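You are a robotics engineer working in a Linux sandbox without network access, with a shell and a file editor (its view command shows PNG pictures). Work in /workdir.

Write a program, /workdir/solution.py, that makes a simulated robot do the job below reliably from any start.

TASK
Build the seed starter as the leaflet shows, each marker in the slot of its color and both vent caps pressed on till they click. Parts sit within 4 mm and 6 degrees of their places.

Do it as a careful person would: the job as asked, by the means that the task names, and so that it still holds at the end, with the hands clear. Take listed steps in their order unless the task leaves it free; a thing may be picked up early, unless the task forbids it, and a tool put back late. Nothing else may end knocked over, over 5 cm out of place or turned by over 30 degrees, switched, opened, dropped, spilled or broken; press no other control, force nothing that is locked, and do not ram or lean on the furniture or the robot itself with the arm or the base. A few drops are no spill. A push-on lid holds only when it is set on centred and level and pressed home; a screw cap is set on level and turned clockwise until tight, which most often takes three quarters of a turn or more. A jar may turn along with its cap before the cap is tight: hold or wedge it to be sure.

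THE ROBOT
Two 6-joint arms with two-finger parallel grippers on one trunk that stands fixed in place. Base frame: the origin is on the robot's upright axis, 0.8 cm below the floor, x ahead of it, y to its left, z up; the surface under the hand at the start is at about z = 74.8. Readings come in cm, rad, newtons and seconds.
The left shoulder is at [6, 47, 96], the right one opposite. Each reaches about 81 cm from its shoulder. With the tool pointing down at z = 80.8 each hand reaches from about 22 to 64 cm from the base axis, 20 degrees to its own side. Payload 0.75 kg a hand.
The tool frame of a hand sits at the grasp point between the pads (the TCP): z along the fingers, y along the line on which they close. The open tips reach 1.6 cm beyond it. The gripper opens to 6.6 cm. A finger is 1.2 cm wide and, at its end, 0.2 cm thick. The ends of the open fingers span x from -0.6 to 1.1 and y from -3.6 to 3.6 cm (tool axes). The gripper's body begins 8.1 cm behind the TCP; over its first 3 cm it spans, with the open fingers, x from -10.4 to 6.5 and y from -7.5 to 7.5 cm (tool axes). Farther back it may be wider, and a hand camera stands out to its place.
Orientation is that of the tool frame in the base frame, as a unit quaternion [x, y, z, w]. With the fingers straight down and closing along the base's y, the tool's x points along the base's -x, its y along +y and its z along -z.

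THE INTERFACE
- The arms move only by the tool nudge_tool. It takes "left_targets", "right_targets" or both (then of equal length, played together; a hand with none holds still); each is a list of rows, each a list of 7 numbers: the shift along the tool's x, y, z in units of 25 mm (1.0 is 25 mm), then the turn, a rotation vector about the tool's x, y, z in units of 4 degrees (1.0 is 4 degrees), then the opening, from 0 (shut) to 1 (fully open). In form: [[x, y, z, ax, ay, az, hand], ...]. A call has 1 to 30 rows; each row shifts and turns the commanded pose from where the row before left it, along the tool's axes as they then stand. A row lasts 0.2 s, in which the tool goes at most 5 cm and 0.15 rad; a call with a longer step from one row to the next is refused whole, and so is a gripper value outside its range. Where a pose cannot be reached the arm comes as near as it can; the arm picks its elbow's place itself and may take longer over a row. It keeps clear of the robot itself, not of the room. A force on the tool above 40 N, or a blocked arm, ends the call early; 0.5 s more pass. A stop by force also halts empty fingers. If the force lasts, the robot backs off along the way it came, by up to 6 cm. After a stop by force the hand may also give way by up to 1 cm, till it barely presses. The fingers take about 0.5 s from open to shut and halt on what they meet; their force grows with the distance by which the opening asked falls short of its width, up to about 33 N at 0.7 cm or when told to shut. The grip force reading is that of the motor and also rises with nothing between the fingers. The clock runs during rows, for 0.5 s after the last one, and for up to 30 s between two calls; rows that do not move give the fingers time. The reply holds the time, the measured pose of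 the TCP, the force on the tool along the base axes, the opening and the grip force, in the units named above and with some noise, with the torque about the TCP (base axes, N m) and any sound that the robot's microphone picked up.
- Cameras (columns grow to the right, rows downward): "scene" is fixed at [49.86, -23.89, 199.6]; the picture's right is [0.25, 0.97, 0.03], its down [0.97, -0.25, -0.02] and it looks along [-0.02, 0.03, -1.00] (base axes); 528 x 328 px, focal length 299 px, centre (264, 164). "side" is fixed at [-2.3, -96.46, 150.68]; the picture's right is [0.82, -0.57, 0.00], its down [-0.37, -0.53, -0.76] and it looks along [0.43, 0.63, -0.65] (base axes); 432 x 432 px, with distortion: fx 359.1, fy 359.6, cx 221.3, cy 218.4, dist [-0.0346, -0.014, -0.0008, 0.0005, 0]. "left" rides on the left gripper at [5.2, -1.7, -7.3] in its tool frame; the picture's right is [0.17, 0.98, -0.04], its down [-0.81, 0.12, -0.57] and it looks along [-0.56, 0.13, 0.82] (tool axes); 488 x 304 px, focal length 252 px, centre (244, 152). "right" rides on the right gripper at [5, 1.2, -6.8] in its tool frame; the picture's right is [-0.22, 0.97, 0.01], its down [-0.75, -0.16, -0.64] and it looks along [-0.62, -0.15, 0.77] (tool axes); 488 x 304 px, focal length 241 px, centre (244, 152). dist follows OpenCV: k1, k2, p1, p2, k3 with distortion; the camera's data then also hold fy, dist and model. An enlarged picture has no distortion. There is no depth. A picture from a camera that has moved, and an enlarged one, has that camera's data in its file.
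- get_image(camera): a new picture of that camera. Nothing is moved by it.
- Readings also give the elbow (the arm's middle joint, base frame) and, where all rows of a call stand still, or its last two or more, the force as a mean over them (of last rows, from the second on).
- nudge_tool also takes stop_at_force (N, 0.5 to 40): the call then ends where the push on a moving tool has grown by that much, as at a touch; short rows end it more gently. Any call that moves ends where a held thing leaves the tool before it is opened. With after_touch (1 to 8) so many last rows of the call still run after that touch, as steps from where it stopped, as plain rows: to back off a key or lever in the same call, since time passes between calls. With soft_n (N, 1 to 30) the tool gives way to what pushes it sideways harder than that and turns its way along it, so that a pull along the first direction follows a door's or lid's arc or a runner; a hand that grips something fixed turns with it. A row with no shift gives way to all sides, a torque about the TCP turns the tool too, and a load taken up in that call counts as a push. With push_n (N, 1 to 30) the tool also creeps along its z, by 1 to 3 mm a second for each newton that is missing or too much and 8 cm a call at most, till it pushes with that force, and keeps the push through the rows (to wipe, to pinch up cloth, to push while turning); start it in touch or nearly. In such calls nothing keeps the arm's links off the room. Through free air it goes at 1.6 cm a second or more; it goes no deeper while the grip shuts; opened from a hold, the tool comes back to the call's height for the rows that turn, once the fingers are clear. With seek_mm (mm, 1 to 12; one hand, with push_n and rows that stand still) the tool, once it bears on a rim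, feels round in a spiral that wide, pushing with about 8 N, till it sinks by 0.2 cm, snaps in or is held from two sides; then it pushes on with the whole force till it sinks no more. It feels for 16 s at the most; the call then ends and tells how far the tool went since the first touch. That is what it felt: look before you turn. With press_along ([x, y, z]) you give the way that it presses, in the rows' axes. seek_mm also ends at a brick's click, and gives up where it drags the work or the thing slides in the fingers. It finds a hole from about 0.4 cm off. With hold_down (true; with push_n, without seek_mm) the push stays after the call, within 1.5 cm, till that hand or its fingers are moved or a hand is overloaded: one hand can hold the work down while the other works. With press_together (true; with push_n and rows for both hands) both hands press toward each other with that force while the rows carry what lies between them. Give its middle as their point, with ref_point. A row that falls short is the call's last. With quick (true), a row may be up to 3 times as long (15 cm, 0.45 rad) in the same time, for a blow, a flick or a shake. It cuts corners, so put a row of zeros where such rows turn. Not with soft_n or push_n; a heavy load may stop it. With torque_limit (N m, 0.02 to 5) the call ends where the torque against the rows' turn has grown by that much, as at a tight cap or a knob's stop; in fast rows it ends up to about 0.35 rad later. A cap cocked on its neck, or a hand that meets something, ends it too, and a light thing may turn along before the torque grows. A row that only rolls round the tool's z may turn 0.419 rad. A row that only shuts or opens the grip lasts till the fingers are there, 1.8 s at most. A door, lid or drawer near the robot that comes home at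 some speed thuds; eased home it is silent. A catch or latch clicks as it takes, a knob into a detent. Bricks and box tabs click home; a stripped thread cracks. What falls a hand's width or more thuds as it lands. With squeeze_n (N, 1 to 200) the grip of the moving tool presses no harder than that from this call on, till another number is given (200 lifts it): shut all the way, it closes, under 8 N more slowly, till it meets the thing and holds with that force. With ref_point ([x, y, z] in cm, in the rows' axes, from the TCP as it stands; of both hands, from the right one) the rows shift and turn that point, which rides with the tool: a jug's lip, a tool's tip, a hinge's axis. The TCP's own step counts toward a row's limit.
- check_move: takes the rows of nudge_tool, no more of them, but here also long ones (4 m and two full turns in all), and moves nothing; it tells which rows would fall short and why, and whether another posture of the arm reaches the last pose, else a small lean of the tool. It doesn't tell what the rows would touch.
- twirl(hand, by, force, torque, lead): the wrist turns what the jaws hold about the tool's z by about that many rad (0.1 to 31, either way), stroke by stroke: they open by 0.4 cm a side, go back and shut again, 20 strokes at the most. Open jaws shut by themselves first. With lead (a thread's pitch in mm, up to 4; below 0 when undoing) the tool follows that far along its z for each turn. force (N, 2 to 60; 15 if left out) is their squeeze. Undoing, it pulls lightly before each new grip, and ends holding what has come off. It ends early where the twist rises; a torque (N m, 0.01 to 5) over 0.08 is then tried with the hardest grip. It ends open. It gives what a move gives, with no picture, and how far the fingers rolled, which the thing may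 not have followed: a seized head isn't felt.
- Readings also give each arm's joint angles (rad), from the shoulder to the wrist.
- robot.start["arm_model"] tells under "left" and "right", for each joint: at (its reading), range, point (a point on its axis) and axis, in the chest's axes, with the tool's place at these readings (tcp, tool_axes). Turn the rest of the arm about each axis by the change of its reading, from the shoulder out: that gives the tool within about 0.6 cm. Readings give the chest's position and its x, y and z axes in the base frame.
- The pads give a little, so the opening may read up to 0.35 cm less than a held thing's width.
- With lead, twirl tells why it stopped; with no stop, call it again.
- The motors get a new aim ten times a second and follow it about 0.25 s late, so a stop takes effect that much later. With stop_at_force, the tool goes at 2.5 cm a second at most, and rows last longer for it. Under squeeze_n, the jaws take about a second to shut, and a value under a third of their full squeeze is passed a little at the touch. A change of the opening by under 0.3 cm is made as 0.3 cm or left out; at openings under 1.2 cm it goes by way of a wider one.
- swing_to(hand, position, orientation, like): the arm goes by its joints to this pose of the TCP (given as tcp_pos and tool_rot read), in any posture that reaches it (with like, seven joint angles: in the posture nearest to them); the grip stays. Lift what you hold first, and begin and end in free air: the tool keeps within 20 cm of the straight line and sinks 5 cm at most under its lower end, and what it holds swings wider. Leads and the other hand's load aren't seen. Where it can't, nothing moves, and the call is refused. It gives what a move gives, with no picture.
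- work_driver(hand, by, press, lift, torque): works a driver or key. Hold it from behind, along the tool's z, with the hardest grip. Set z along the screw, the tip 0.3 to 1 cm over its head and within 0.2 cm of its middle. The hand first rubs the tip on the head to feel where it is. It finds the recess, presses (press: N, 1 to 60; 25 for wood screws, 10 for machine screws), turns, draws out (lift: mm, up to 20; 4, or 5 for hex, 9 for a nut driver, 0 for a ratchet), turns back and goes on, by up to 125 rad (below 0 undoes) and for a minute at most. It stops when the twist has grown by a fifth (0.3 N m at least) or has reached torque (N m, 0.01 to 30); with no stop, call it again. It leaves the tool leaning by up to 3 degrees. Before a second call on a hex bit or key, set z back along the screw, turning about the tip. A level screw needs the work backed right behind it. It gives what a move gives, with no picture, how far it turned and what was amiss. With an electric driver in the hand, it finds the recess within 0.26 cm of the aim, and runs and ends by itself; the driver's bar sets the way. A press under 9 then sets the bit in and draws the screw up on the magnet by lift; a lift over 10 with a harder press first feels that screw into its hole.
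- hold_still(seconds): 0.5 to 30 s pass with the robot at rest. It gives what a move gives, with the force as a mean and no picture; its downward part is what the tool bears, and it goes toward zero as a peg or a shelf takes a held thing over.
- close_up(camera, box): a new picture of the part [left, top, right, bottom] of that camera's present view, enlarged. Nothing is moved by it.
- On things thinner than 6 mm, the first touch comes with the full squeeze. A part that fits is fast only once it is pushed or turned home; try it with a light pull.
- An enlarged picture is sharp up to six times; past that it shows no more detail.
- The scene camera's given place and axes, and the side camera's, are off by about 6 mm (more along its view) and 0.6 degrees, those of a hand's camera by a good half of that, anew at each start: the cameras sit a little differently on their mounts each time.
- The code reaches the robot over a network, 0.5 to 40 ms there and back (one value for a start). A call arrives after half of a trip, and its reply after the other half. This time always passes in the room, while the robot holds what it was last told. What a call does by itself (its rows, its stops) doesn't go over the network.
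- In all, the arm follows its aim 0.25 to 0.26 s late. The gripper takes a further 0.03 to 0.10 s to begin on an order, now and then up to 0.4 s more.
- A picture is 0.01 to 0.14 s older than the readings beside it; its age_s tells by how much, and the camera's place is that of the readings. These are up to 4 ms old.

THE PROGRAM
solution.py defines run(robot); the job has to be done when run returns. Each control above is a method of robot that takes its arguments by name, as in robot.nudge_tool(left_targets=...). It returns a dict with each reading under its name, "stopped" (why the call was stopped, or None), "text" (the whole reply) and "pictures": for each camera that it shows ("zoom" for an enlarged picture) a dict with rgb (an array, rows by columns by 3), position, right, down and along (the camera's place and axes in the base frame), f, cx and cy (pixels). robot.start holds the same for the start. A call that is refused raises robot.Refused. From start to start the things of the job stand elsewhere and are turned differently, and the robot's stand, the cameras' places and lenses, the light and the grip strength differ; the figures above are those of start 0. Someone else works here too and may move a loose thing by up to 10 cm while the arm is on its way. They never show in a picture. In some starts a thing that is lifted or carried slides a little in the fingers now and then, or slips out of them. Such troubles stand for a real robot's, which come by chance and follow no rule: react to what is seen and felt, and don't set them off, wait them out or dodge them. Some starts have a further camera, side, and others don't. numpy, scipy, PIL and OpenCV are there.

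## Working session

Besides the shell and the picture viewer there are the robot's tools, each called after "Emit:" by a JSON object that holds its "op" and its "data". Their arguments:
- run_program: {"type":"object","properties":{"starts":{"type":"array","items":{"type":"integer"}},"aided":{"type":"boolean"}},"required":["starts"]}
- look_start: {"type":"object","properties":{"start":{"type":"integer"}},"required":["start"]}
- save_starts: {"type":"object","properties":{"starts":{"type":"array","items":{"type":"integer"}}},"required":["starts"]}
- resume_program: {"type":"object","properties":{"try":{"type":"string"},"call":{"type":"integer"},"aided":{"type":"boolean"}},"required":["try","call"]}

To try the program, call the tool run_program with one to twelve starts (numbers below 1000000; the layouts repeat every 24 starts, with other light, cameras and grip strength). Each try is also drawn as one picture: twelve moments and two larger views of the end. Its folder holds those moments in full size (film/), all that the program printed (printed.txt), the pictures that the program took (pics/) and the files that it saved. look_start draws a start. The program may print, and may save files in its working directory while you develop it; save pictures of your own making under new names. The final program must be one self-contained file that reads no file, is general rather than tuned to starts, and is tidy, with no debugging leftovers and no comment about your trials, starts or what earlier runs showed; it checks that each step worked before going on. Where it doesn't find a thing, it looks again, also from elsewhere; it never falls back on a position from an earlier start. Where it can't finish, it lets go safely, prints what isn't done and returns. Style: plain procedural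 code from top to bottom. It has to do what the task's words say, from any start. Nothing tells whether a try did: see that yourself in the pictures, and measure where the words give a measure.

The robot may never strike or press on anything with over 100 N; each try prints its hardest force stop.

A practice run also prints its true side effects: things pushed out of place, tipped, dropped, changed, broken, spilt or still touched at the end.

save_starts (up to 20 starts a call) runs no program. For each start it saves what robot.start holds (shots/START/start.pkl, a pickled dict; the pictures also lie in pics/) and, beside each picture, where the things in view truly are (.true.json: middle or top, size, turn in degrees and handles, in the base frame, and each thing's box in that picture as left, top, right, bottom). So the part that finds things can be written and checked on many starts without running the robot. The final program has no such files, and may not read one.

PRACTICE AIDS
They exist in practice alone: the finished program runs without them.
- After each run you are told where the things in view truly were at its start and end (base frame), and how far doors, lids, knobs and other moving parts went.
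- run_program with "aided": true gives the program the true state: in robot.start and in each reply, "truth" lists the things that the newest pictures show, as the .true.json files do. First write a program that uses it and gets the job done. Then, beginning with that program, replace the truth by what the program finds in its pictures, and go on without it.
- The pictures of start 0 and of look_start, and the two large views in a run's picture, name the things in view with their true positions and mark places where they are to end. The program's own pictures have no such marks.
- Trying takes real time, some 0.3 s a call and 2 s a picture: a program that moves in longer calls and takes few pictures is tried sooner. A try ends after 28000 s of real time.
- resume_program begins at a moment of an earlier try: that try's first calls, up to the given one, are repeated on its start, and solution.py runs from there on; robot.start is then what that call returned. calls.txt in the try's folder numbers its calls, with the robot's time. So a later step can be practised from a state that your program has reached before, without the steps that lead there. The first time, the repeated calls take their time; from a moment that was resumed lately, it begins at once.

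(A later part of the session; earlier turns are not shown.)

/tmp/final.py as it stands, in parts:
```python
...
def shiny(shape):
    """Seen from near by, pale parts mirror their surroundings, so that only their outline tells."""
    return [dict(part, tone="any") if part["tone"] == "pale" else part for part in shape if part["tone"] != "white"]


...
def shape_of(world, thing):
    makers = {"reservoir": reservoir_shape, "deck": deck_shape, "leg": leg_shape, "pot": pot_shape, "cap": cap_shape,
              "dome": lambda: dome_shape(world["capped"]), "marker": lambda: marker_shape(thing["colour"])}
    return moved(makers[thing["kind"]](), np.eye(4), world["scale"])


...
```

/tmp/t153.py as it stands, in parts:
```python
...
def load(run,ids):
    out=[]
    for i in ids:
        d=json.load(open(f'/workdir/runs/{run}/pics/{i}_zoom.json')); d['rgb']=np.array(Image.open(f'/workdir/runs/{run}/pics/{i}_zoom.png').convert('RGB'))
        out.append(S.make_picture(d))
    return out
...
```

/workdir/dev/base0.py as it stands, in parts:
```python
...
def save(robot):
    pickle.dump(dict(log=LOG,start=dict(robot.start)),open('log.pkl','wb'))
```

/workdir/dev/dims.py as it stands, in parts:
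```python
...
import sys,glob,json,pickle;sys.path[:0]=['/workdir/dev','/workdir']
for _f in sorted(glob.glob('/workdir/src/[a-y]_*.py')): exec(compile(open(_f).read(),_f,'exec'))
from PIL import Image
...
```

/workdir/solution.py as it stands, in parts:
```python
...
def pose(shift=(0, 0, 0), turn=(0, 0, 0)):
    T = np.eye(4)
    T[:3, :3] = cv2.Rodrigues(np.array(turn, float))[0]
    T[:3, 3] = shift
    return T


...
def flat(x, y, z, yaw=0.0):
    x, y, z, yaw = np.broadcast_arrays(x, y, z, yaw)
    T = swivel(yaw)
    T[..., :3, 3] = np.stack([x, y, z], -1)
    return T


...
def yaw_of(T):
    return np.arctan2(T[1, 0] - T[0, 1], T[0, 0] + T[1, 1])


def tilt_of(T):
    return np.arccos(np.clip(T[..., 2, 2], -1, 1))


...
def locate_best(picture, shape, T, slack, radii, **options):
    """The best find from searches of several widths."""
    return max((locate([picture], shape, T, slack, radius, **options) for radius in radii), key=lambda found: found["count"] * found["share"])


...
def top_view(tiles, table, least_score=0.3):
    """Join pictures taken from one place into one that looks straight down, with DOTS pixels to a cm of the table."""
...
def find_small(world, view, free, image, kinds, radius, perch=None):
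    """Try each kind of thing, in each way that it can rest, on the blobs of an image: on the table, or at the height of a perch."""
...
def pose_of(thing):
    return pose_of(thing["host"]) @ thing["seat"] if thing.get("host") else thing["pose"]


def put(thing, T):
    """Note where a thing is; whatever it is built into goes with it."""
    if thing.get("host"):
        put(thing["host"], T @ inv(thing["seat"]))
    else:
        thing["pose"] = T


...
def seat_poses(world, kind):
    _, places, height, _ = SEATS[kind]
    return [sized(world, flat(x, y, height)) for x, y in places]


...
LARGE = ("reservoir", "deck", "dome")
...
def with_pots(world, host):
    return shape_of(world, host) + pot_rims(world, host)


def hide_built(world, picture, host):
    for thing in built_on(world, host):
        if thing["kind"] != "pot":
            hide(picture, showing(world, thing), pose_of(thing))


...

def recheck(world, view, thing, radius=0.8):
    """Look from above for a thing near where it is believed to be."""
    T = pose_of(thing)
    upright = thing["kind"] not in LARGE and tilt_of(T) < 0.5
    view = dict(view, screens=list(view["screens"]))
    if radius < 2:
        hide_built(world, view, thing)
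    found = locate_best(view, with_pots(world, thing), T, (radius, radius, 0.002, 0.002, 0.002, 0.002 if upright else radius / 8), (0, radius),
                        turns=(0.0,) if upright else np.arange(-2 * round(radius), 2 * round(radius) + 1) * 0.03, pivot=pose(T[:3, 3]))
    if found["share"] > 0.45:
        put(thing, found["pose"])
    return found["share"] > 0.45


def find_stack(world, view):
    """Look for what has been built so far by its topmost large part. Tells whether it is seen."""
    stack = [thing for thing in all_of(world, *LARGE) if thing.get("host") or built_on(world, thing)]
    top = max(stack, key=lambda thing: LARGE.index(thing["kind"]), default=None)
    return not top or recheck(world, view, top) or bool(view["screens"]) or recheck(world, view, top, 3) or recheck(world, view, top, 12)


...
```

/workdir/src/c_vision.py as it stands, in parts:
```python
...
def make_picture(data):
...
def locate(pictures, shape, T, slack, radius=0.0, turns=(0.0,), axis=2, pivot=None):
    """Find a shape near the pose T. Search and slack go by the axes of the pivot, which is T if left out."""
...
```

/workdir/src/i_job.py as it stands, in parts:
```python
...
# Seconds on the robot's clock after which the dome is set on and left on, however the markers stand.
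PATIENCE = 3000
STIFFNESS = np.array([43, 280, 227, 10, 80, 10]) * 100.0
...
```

View /tmp/seq_099_start152.png

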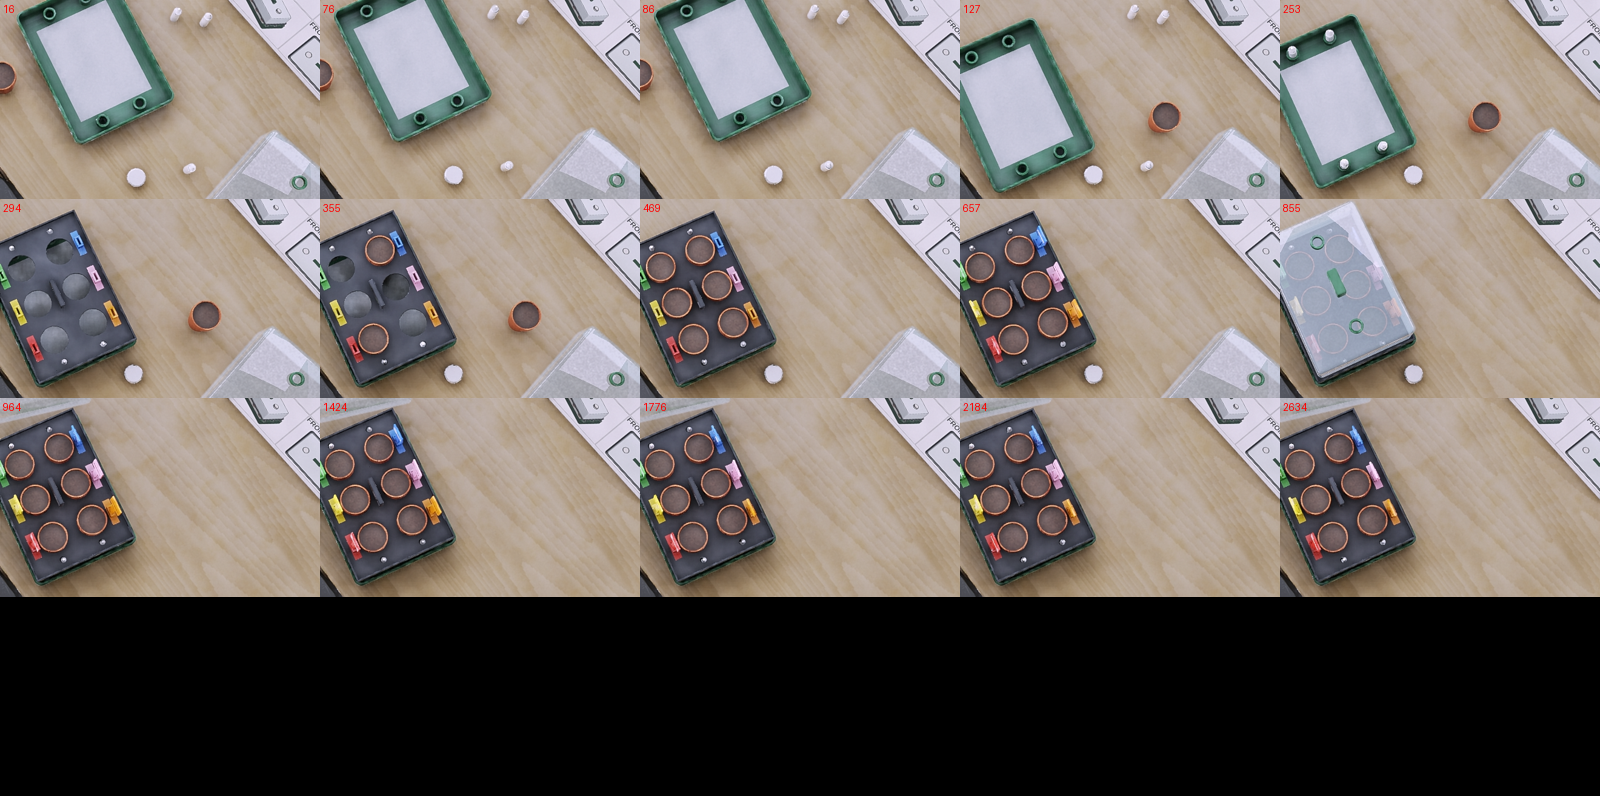

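View /tmp/seq_099_start156.png

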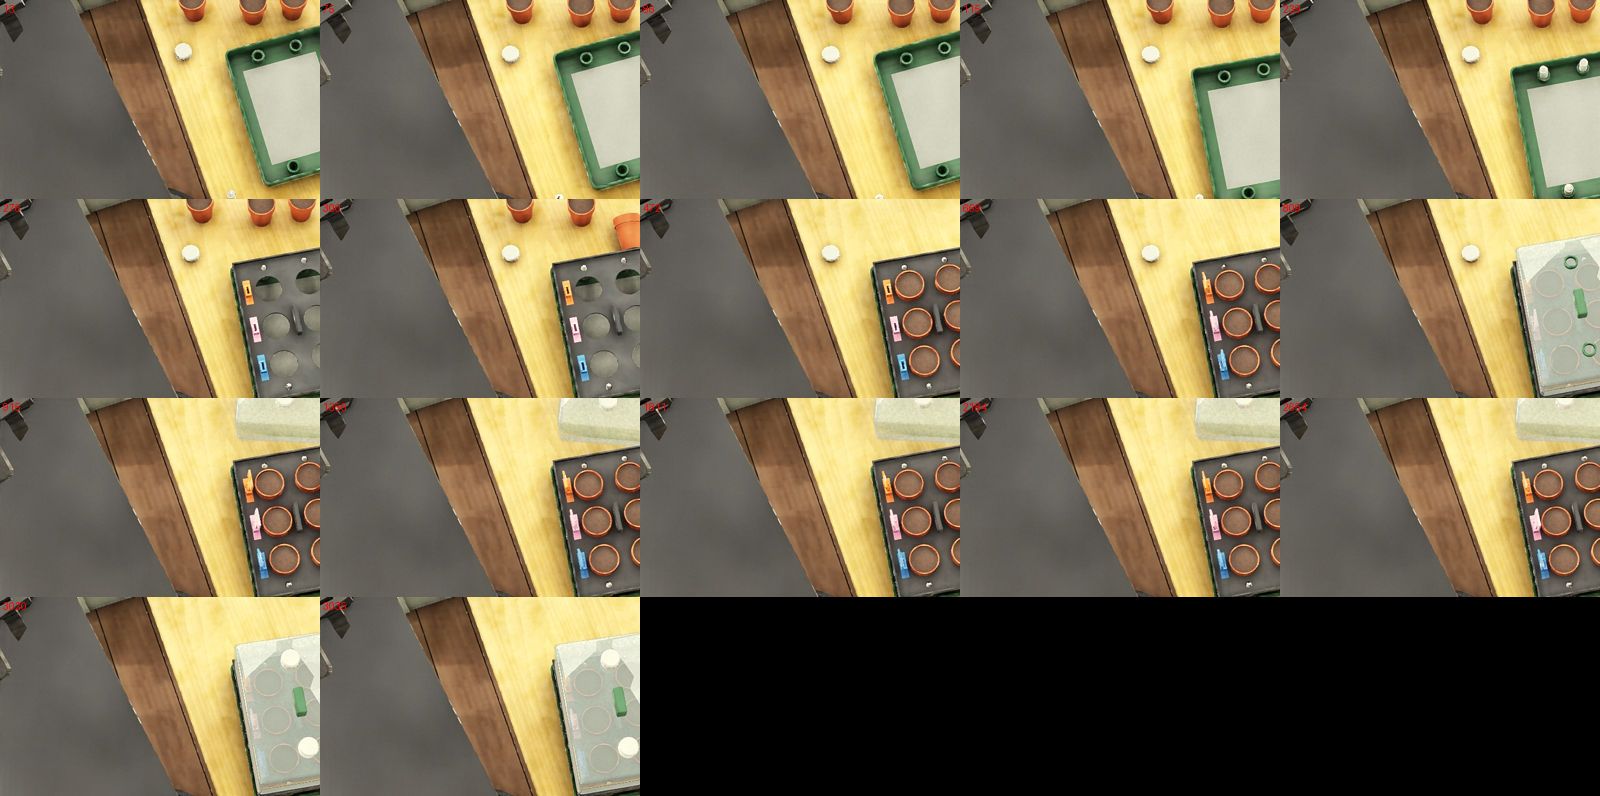

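```bash
cd /workdir && python3 - <<'E'
import glob
f=[p for p in glob.glob('src/[a-y]_*.py') if 'def recheck(' in open(p).read()][0]
s=open(f).read()
a=s.index('def recheck('); b=s.index('def find_stack(')
print(s[a:b])
new='''def recheck(world, view, thing, radius=0.8):
    """Look from above for a thing near where it is believed to be. On a bright table, the clear dome may show by its green parts alone."""
    T, shape = pose_of(thing), with_pots(world, thing)
    upright = thing["kind"] not in LARGE and tilt_of(T) < 0.5
    view = dict(view, screens=list(view["screens"]))
    if radius < 2:
        hide_built(world, view, thing)
    models = [(shape, 0.45)]
    if thing["kind"] == "dome" and thing.get("host"):
        models.append(([part for part in shape if part["tone"] == "green"], 0.55))
    for model, least in models:
        found = locate_best(view, model, T, (radius, radius, 0.002, 0.002, 0.002, 0.002 if upright else radius / 8), (0, radius),
                            turns=(0.0,) if upright else np.arange(-2 * round(radius), 2 * round(radius) + 1) * 0.03, pivot=pose(T[:3, 3]))
        if found["share"] > least:
            put(thing, found["pose"])
            return True
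    return False


'''
open(f,'w').write(s[:a]+new+s[b:])
E
./fin && diff solution.py runs/099_start153/solution.py
cat > /tmp/t153b.py <<'E'
import sys; sys.path.insert(0,'/tmp')
from t153 import *
pics=load('099_start153',range(963,972))
view=S.top_view(pics,76.3)
for scale in (1.0,1.02):
  for dx,dy,r in ((0,0,.8),(2,1,.8),(2,1,3),(7,-5,.8),(7,-5,3),(7,-5,12),(20,-30,12)):
    world={'things':[],'scale':scale,'table':76.3,'capped':False}
    z=76.3+(S.seat_poses(world,'deck')[0]@S.seat_poses(world,'dome')[0])[2,3]
    host={'kind':'deck','pose':S.flat(40.8+dx,-0.3+dy,z,np.radians(82))}
    dome={'kind':'dome','host':host,'seat':np.eye(4)}
    ok=S.recheck(world,view,dome,r); T=S.pose_of(dome)
    print(scale,dx,dy,r,ok,T[:2,3].round(2),round(np.degrees(S.yaw_of(T)),1))
E
python3 /tmp/t153b.py; nproc
for d in runs/09[2-9]_*; do echo $d $(wc -l < $d/calls.txt) $(ls $d/pics | wc -l) $(stat -c %y $d/solution.py | cut -c12-19) $(stat -c %y $d/film.png | cut -c12-19); done
```

```text
def recheck(world, view, thing, radius=0.8):
    """Look from above for a thing near where it is believed to be."""
    T = pose_of(thing)
    upright = thing["kind"] not in LARGE and tilt_of(T) < 0.5
    view = dict(view, screens=list(view["screens"]))
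    if radius < 2:
        hide_built(world, view, thing)
    found = locate_best(view, with_pots(world, thing), T, (radius, radius, 0.002, 0.002, 0.002, 0.002 if upright else radius / 8), (0, radius),
                        turns=(0.0,) if upright else np.arange(-2 * round(radius), 2 * round(radius) + 1) * 0.03, pivot=pose(T[:3, 3]))
    if found["share"] > 0.45:
        put(thing, found["pose"])
    return found["share"] > 0.45



  2492  16288 128193 solution.py
1446,1447c1446,1447
<     """Look from above for a thing near where it is believed to be. On a bright table, the clear dome may show by its green parts alone."""
<     T, shape = pose_of(thing), with_pots(world, thing)
---
>     """Look from above for a thing near where it is believed to be."""
>     T = pose_of(thing)
1452,1461c1452,1456
<     models = [(shape, 0.45)]
<     if thing["kind"] == "dome" and thing.get("host"):
<         models.append(([part for part in shape if part["tone"] == "green"], 0.55))
<     for model, least in models:
<         found = locate_best(view, model, T, (radius, radius, 0.002, 0.002, 0.002, 0.002 if upright else radius / 8), (0, radius),
<                             turns=(0.0,) if upright else np.arange(-2 * round(radius), 2 * round(radius) + 1) * 0.03, pivot=pose(T[:3, 3]))
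<         if found["share"] > least:
<             put(thing, found["pose"])
<             return True
<     return False
---
>     found = locate_best(view, with_pots(world, thing), T, (radius, radius, 0.002, 0.002, 0.002, 0.002 if upright else radius / 8), (0, radius),
>                         turns=(0.0,) if upright else np.arange(-2 * round(radius), 2 * round(radius) + 1) * 0.03, pivot=pose(T[:3, 3]))
>     if found["share"] > 0.45:
>         put(thing, found["pose"])
>     return found["share"] > 0.45
1.0 0 0 0.8 True [40.94 -0.58] 81.9
1.0 2 1 0.8 False [42.8  0.7] 82.0
1.0 2 1 3 True [40.95 -0.56] 81.8
1.0 7 -5 0.8 False [47.8 -5.3] 82.0
1.0 7 -5 3 False [47.8 -5.3] 82.0
1.0 7 -5 12 True [40.99 -0.49] 81.7
1.0 20 -30 12 False [ 60.8 -30.3] 82.0
1.02 0 0 0.8 True [40.95 -0.45] 81.4
1.02 2 1 0.8 False [42.8  0.7] 82.0
1.02 2 1 3 True [40.94 -0.5 ] 81.4
1.02 7 -5 0.8 False [47.8 -5.3] 82.0
1.02 7 -5 3 False [47.8 -5.3] 82.0
1.02 7 -5 12 True [40.95 -0.44] 81.7
1.02 20 -30 12 False [ 60.8 -30.3] 82.0
2
runs/092_start124 1342 286 15:03:11 00:00:00
runs/093_start129 1981 1706 15:11:02 00:00:00
runs/093_start130 1265 1068 15:11:02 00:00:00
runs/093_start131 1167 992 15:11:08 00:00:00
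runs/093_start132 1808 1666 15:11:42 00:00:00
runs/093_start133 1208 1102 15:11:45 00:00:00
runs/093_start134 1186 1060 15:11:03 00:00:00
runs/094_start133 1209 4 16:00:36 00:00:00
runs/095_start133 1213 12 16:23:10 00:00:00
runs/096_start135 2995 2814 16:25:13 00:00:00
runs/096_start136 1642 1384 16:24:36 00:00:00
runs/096_start137 1583 1430 16:25:18 00:00:00
runs/096_start138 1176 1012 16:24:40 00:00:00
runs/096_start139 1352 1178 16:24:37 00:00:00
runs/096_start140 283 356 16:24:38 00:00:00
runs/097_start140 2474 2340 17:31:44 00:00:00
runs/097_start141 1351 1206 17:31:17 00:00:00
runs/097_start142 1337 1124 17:31:57 00:00:00
runs/097_start143 1886 1754 17:31:16 00:00:00
runs/097_start144 1007 794 17:31:17 00:00:00
runs/097_start145 1337 1146 17:31:17 00:00:00
runs/098_start146 1105 920 18:34:46 00:00:00
runs/098_start147 4684 4526 18:34:09 00:00:00
runs/098_start148 1407 1236 18:34:47 00:00:00
runs/098_start149 3715 3430 18:34:08 00:00:00
runs/098_start150 1269 1036 18:34:08 00:00:00
runs/098_start151 1120 914 18:34:09 00:00:00
runs/099_start152 3076 2874 20:28:20 00:00:00
runs/099_start153 922 866 20:28:20 00:00:00
runs/099_start154 1222 1020 20:28:18 00:00:00
runs/099_start155 1872 1738 20:28:18 00:00:00
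runs/099_start156 3260 3072 20:29:08 00:00:00
runs/099_start157 1423 1194 20:29:12 00:00:00
```

```bash
cd /workdir && cat > /tmp/t153c.py <<'E'
import sys,glob,os; sys.path.insert(0,'/tmp')
from t153 import *
fs=sorted([f for f in glob.glob('/workdir/runs/099_start153/pics/*.png') if 'left' in f or 'right' in f],key=lambda f:int(os.path.basename(f).split('_')[0]))[-1:]
for f in fs:
    d=json.load(open(f[:-3]+'json')); d['rgb']=np.array(Image.open(f).convert('RGB')); p=S.make_picture(d)
    Image.open(f).resize((976,608)).save('/tmp/hand153.png')
    world={'things':[],'scale':1.0,'table':76.3,'capped':False}
    z=76.3+(S.seat_poses(world,'deck')[0]@S.seat_poses(world,'dome')[0])[2,3]
    dome={'kind':'dome','pose':S.flat(40.3,0.1,z,np.radians(82))}
    shape=S.shape_of(world,dome); green=[q for q in shape if q['tone']=='green']
    g=S.locate_best(p,S.shiny(shape),dome['pose'],(2,2,1,.06,.06,.1),(0,1,2,3),turns=np.arange(-4,5)*.03)
    g=S.locate([p],S.shiny(shape),g['pose'],(2,2,1,.06,.06,.1))
    print(f,'shiny',g['share'],g['count'],g['pose'][:3,3])
    for name,m in (('plain',shape),('green',green)):
        h=S.locate_best(p,m,g['pose'],(1,1,.2,.008,.008,.03),(0,.6,1.5)); print(name,h['share'],h['count'],h['pose'][:3,3])
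view=S.top_view(load('099_start153',range(963,972)),76.3)
E
python3 /tmp/t153c.py
```

```text
/workdir/runs/099_start153/pics/880_right.png shiny 0.7989949748743719 159 [39.77025693 -0.60123529 80.22458397]
plain 0.6745283018867925 143 [39.78617707 -0.57967414 80.20250525]
green 0.9242424242424242 61 [39.75750944 -0.57481771 80.17780246]
```

View /tmp/hand153.png

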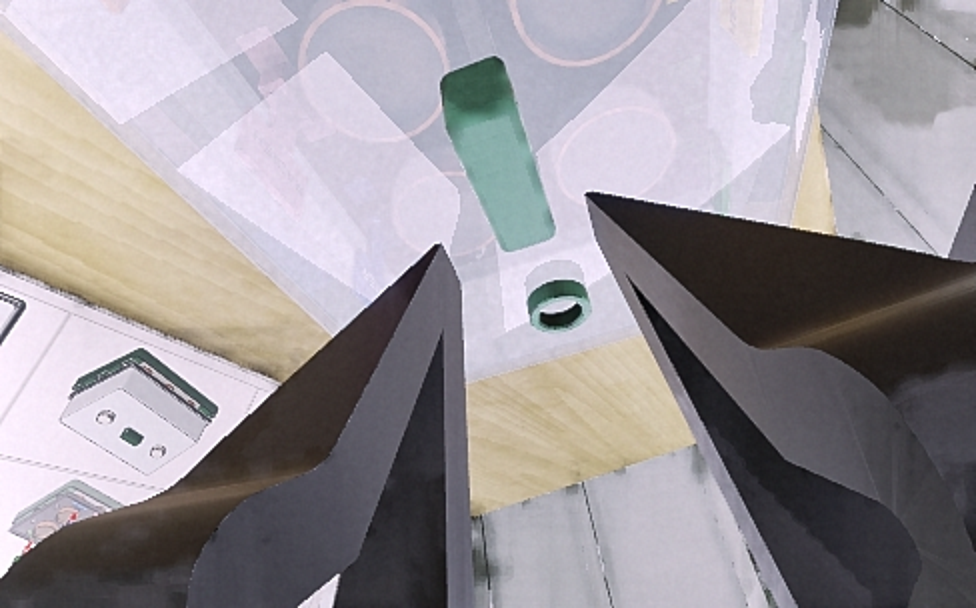

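```bash
cd /workdir && python3 - <<'E'
from PIL import Image,ImageDraw
import glob
M=Image.new('RGB',(1590,700))
for k,s in enumerate((152,154,155,156,157)):
    im=Image.open(glob.glob(f'runs/099_start{s}/film/11_*')[0]).convert('RGB'); im.thumbnail((530,350)); ImageDraw.Draw(im).text((4,4),str(s),fill=(255,0,0)); M.paste(im,(k%3*530,k//3*350))
M.save('/tmp/ends.png')
E
```

```text
(no output)
```

View /tmp/ends.png

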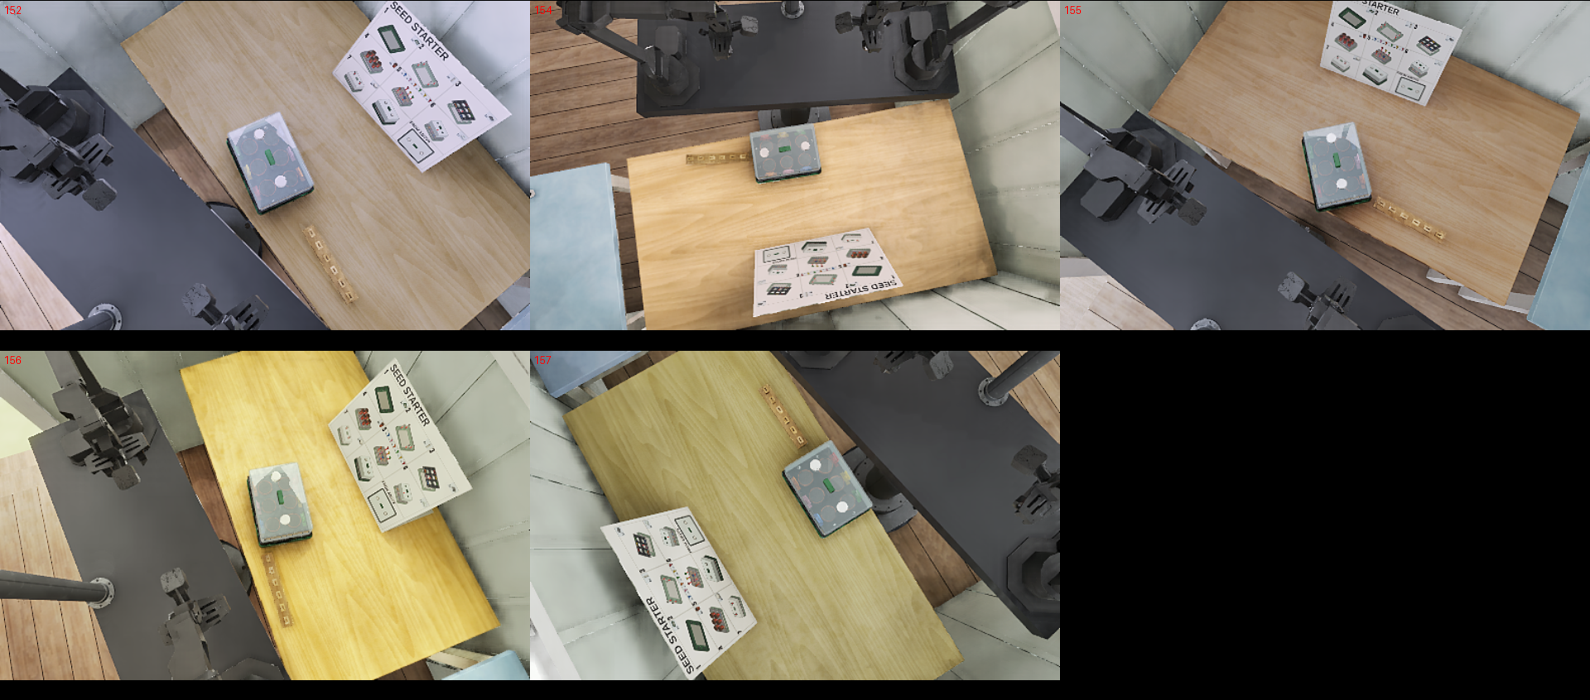

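```bash
cd /workdir && sed -i 's/^PATIENCE = 3000/PATIENCE = 9000/' src/i_job.py && ./fin && diff solution.py runs/099_start153/solution.py | grep -c '^[<>]'; grep -n "PATIENCE =\|_say\|open(\|truth\|imwrite\|\.save(\|^import\|^from\|print(" solution.py
cat > /tmp/t153d.py <<'E'
import sys,importlib.util; sys.path.insert(0,'/tmp')
from t153 import *
sp=importlib.util.spec_from_file_location('old','/workdir/runs/099_start153/solution.py'); O=importlib.util.module_from_spec(sp); sp.loader.exec_module(O)
view=S.top_view(load('099_start153',range(963,972)),76.3)
world={'things':[],'scale':1.0,'table':76.3,'capped':False}
caps=S.find_small(world,view,view['table'],view['pale'],['cap'],1.2)[:2]
for c in caps+[{'kind':'pot','pose':S.flat(55,30,76.3)},{'kind':'deck','pose':S.flat(55,30,76.3)}]:
    a,b=dict(c),dict(c); print(c['kind'],S.recheck(world,view,a),O.recheck(world,view,b),np.allclose(a['pose'],b['pose']),a['pose'][:2,3].round(1))
E
python3 /tmp/t153d.py; ./s 098 2>&1 | cut -c1-220 | head -70
python3 - <<'E'
import json,glob,os,sys,numpy as np
sys.path.insert(0,'/workdir'); import solution as S
from PIL import Image,ImageDraw
rows=[]
for s in (152,153,154,155,157):
    fs=sorted(glob.glob(f'/workdir/runs/099_start{s}/pics/*_zoom.json'),key=lambda f:int(os.path.basename(f).split('_')[0]))
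    G=[];last=-9
    for f in fs:
        d=json.load(open(f)); n=int(os.path.basename(f).split('_')[0])
        if d['position'][2]<160: continue
        if n>last+1: G.append([])
        last=n; G[-1].append((n,f,d))
    G=[g for g in G if len(g)>3]; print(s,[g[0][0] for g in G])
    for g in G[3:13]:
        g=[t for t in g if abs(t[2]['f']-g[-1][2]['f'])<1][-14:]
        v=S.top_view([S.make_picture(dict(d,rgb=np.array(Image.open(f[:-4]+'png').convert('RGB')))) for n,f,d in g],75.5)
        im=Image.fromarray(np.uint8(v['rgb'].clip(0,255))).resize((285,160)); ImageDraw.Draw(im).text((2,2),f'{s}:{g[0][0]}',fill=(255,0,0)); rows.append(im)
M=Image.new('RGB',(7*285,160*((len(rows)+6)//7)))
for k,im in enumerate(rows): M.paste(im,(k%7*285,k//7*160))
M.save('/tmp/ov.png')
E
```

```text
  2492  16288 128193 solution.py
21
5:import itertools
6:import re
8:import cv2
9:import numpy as np
10:from scipy.ndimage import gaussian_filter
11:from scipy.optimize import least_squares, linear_sum_assignment
12:from scipy.spatial.transform import Rotation
1069:def footprint(world):
1075:    corners = np.vstack([world["corners"], footprint(world)])
1737:    world["corners"] = footprint(world)
1751:PATIENCE = 9000
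2485:        print("A call was refused:", refusal)
2492:    print("Not done: " + ", ".join(faults) if faults else "The seed starter is built.")
cap True True True [ 35.8 -31.8]
cap True True True [38.6 23.8]
pot False False True [55. 30.]
deck False False True [55. 30.]
146: | | | resR> | legL.ff legR.f legR.f legR. | decL. | potL. potLs. potL. potR. potR. potR. | redR.. yelR. limR. pinR. bluR. oraR. | domR.. | capR..p(snap)p capR..pp(snap)p domR> |20 domR. 1725s The seed starter is bui
147: | | | legL> capR> capL> resR> | legR.f legR.ff legR.ff legL.f | decL. | potL. potL. potL. potL. potL. potR.s | redRs. oraR. yelR. limR. pinR. bluR. | domRss..f | capL..(snap)p capR..p(snap)p domL>s |20 domLs.[place!
148: | | | potL> potL>[PICK!@91] | potL> legL> capL> capL> potL> resL> | resL> | legR. legR.ff legR.f legL.f | decL[SLIP@335] | decL. | potL. potL. potL.s potL. potL. potL. | oraL... pinR. redR. bluR. yelR. limR. | domR>
149: |21 |21 |21 potL> legR> capR> resL> | legR.f.f.f.f legR.f legR. legR. | decL.f | potL. potL. potL. potL. potL. potL. | limRs. yelR. bluR. redRs. pinR. oraRs. | domR..ff.. | capR..p(snap)p capR.f.p(snap)p domL> |20 d
150: | | | capL> resL> | legR.f legR.f legR.ff legL.f | decL.fs. | potL. potL. potL. potL. potL.s potL. | bluR. limR.. pinR. oraR. redR. yelR. | domRs..fs..ffs.. | capL..p(snap)p capL..pp(snap)p domL> |20 domL. 2134s The
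151: | | | potL>[PICK!@73] | legR> capR> capR> potL> resR> | legR.f legR.f legR.f legR.f | decL. | potL. potL.s potL. potL. potL. potL. | bluR.. pinR. limR. oraR. redR. yelR. | domR.. | capR..p(snap)p capR..p(snap)p domL
152 [12, 72, 83, 123, 249, 290, 351, 465, 653, 851, 960, 1420, 1772, 2180, 2630]
153 [12, 72, 83, 95, 139, 254, 280, 321, 494, 704, 841, 882]
154 [12, 74, 87, 128, 174, 295, 322, 369, 533, 724, 898, 1009]
155 [12, 73, 111, 223, 267, 427, 613, 788, 911, 1273, 1580, 1676]
157 [12, 73, 85, 127, 255, 293, 456, 665, 914, 1025]
```

View /tmp/ov.png

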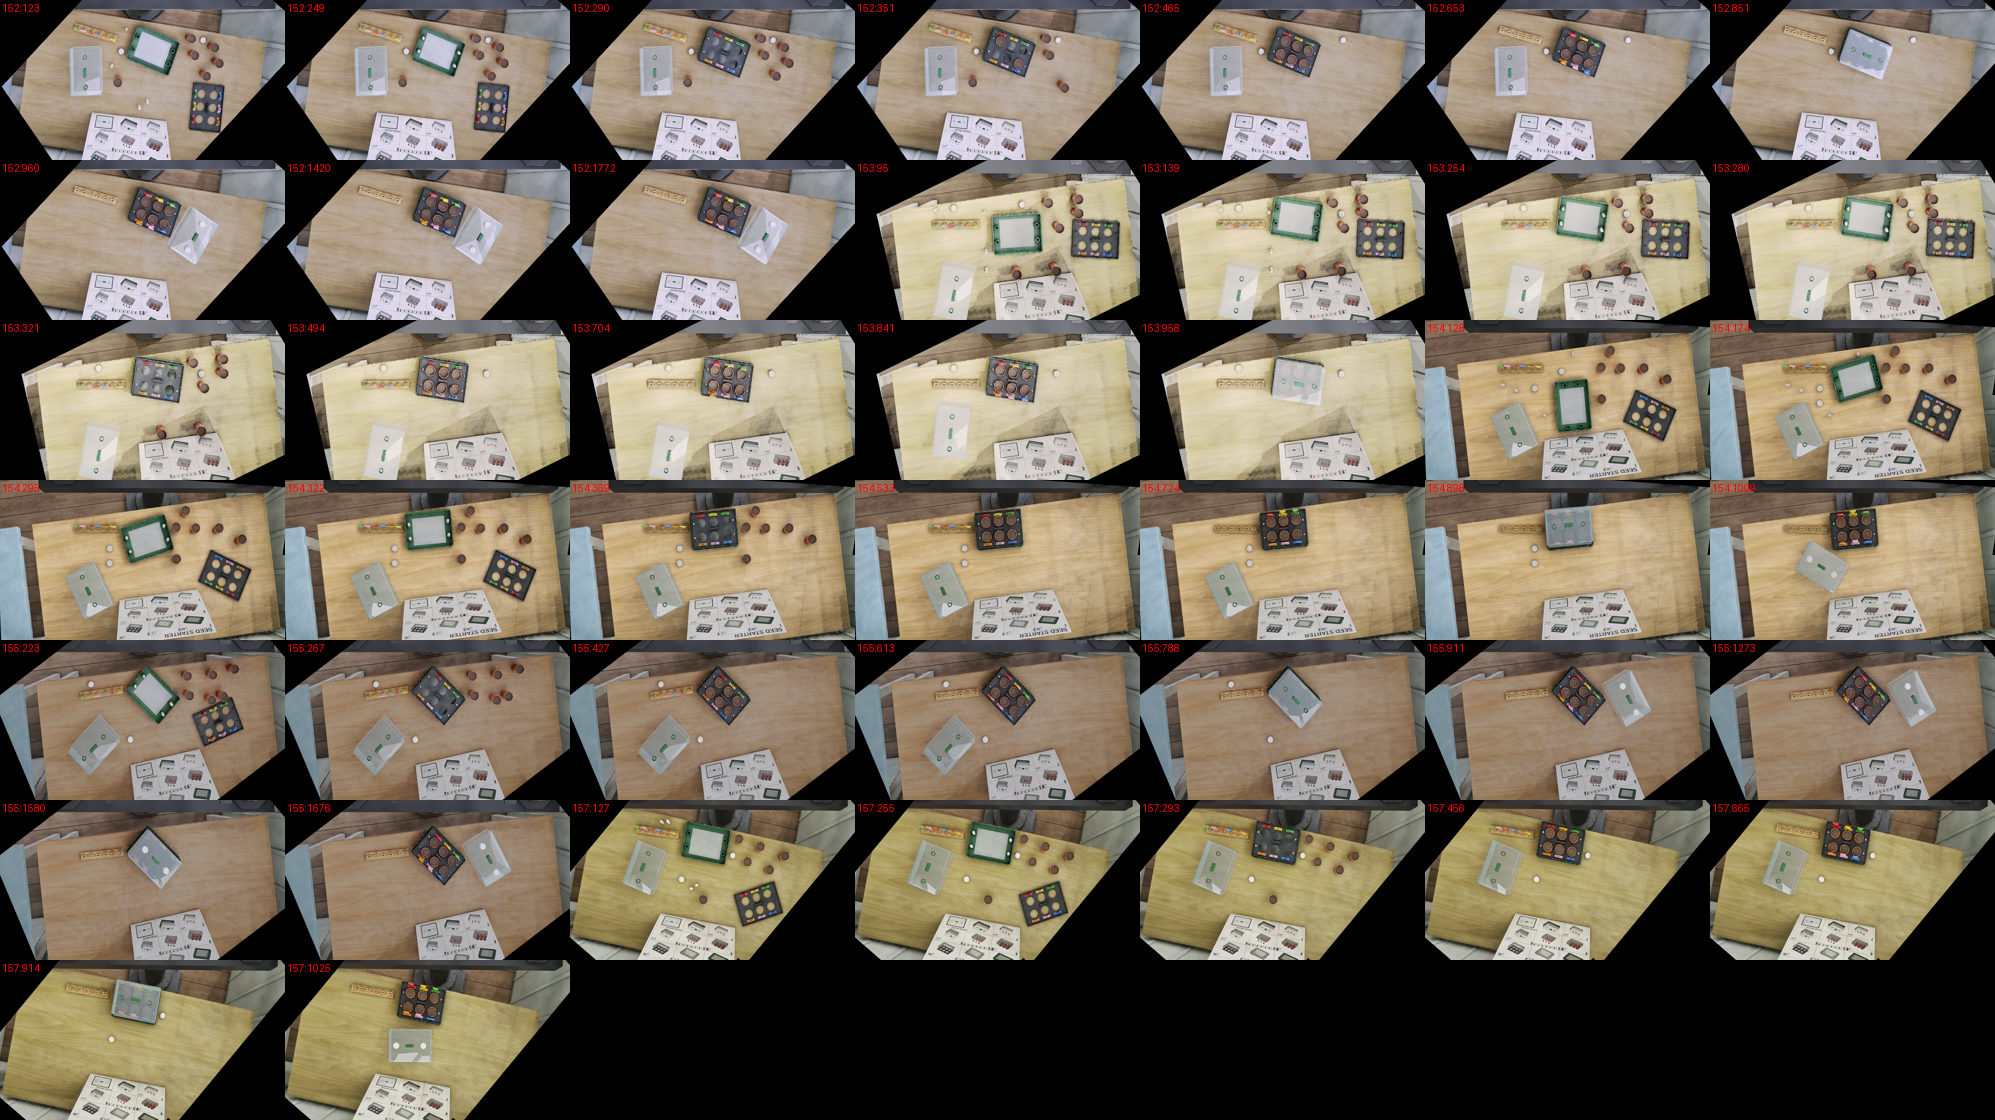

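```bash
cd /workdir && ./s 098 2>&1 | grep -E '^(148|149|150|151)' | sed 's/.\{150\}//' ; mkdir -p bak/src18 && cp src/* bak/src18/ 2>/dev/null; python3 -c "import solution; print(solution.run, solution.PATIENCE)"
```

```text
tL.s potL. potL. potL. | oraL... pinR. redR. bluR. yelR. limR. | domR> | domR.. | capL..p(snap)p capL..p(snap)p domL> |20 domL[SLIP@1099] |20 domL[PICK!@1136] |20 domL. 2315s The seed starter is built.
pinR. oraRs. | domR..ff.. | capR..p(snap)p capR.f.p(snap)p domL> |20 domL. domL> |20 domL. domL> |20 domL. domL> |20 domL. domL> |20 domL. domL> |20 domL. domL> |20 domL. 5119s The seed starter is built.
..fs..ffs.. | capL..p(snap)p capL..pp(snap)p domL> |20 domL. 2134s The seed starter is built.
 limR. oraR. redR. yelR. | domR.. | capR..p(snap)p capR..p(snap)p domL> |20 domL. 1788s The seed starter is built.
<function run at 0x7f9e0df8b060> 9000
```

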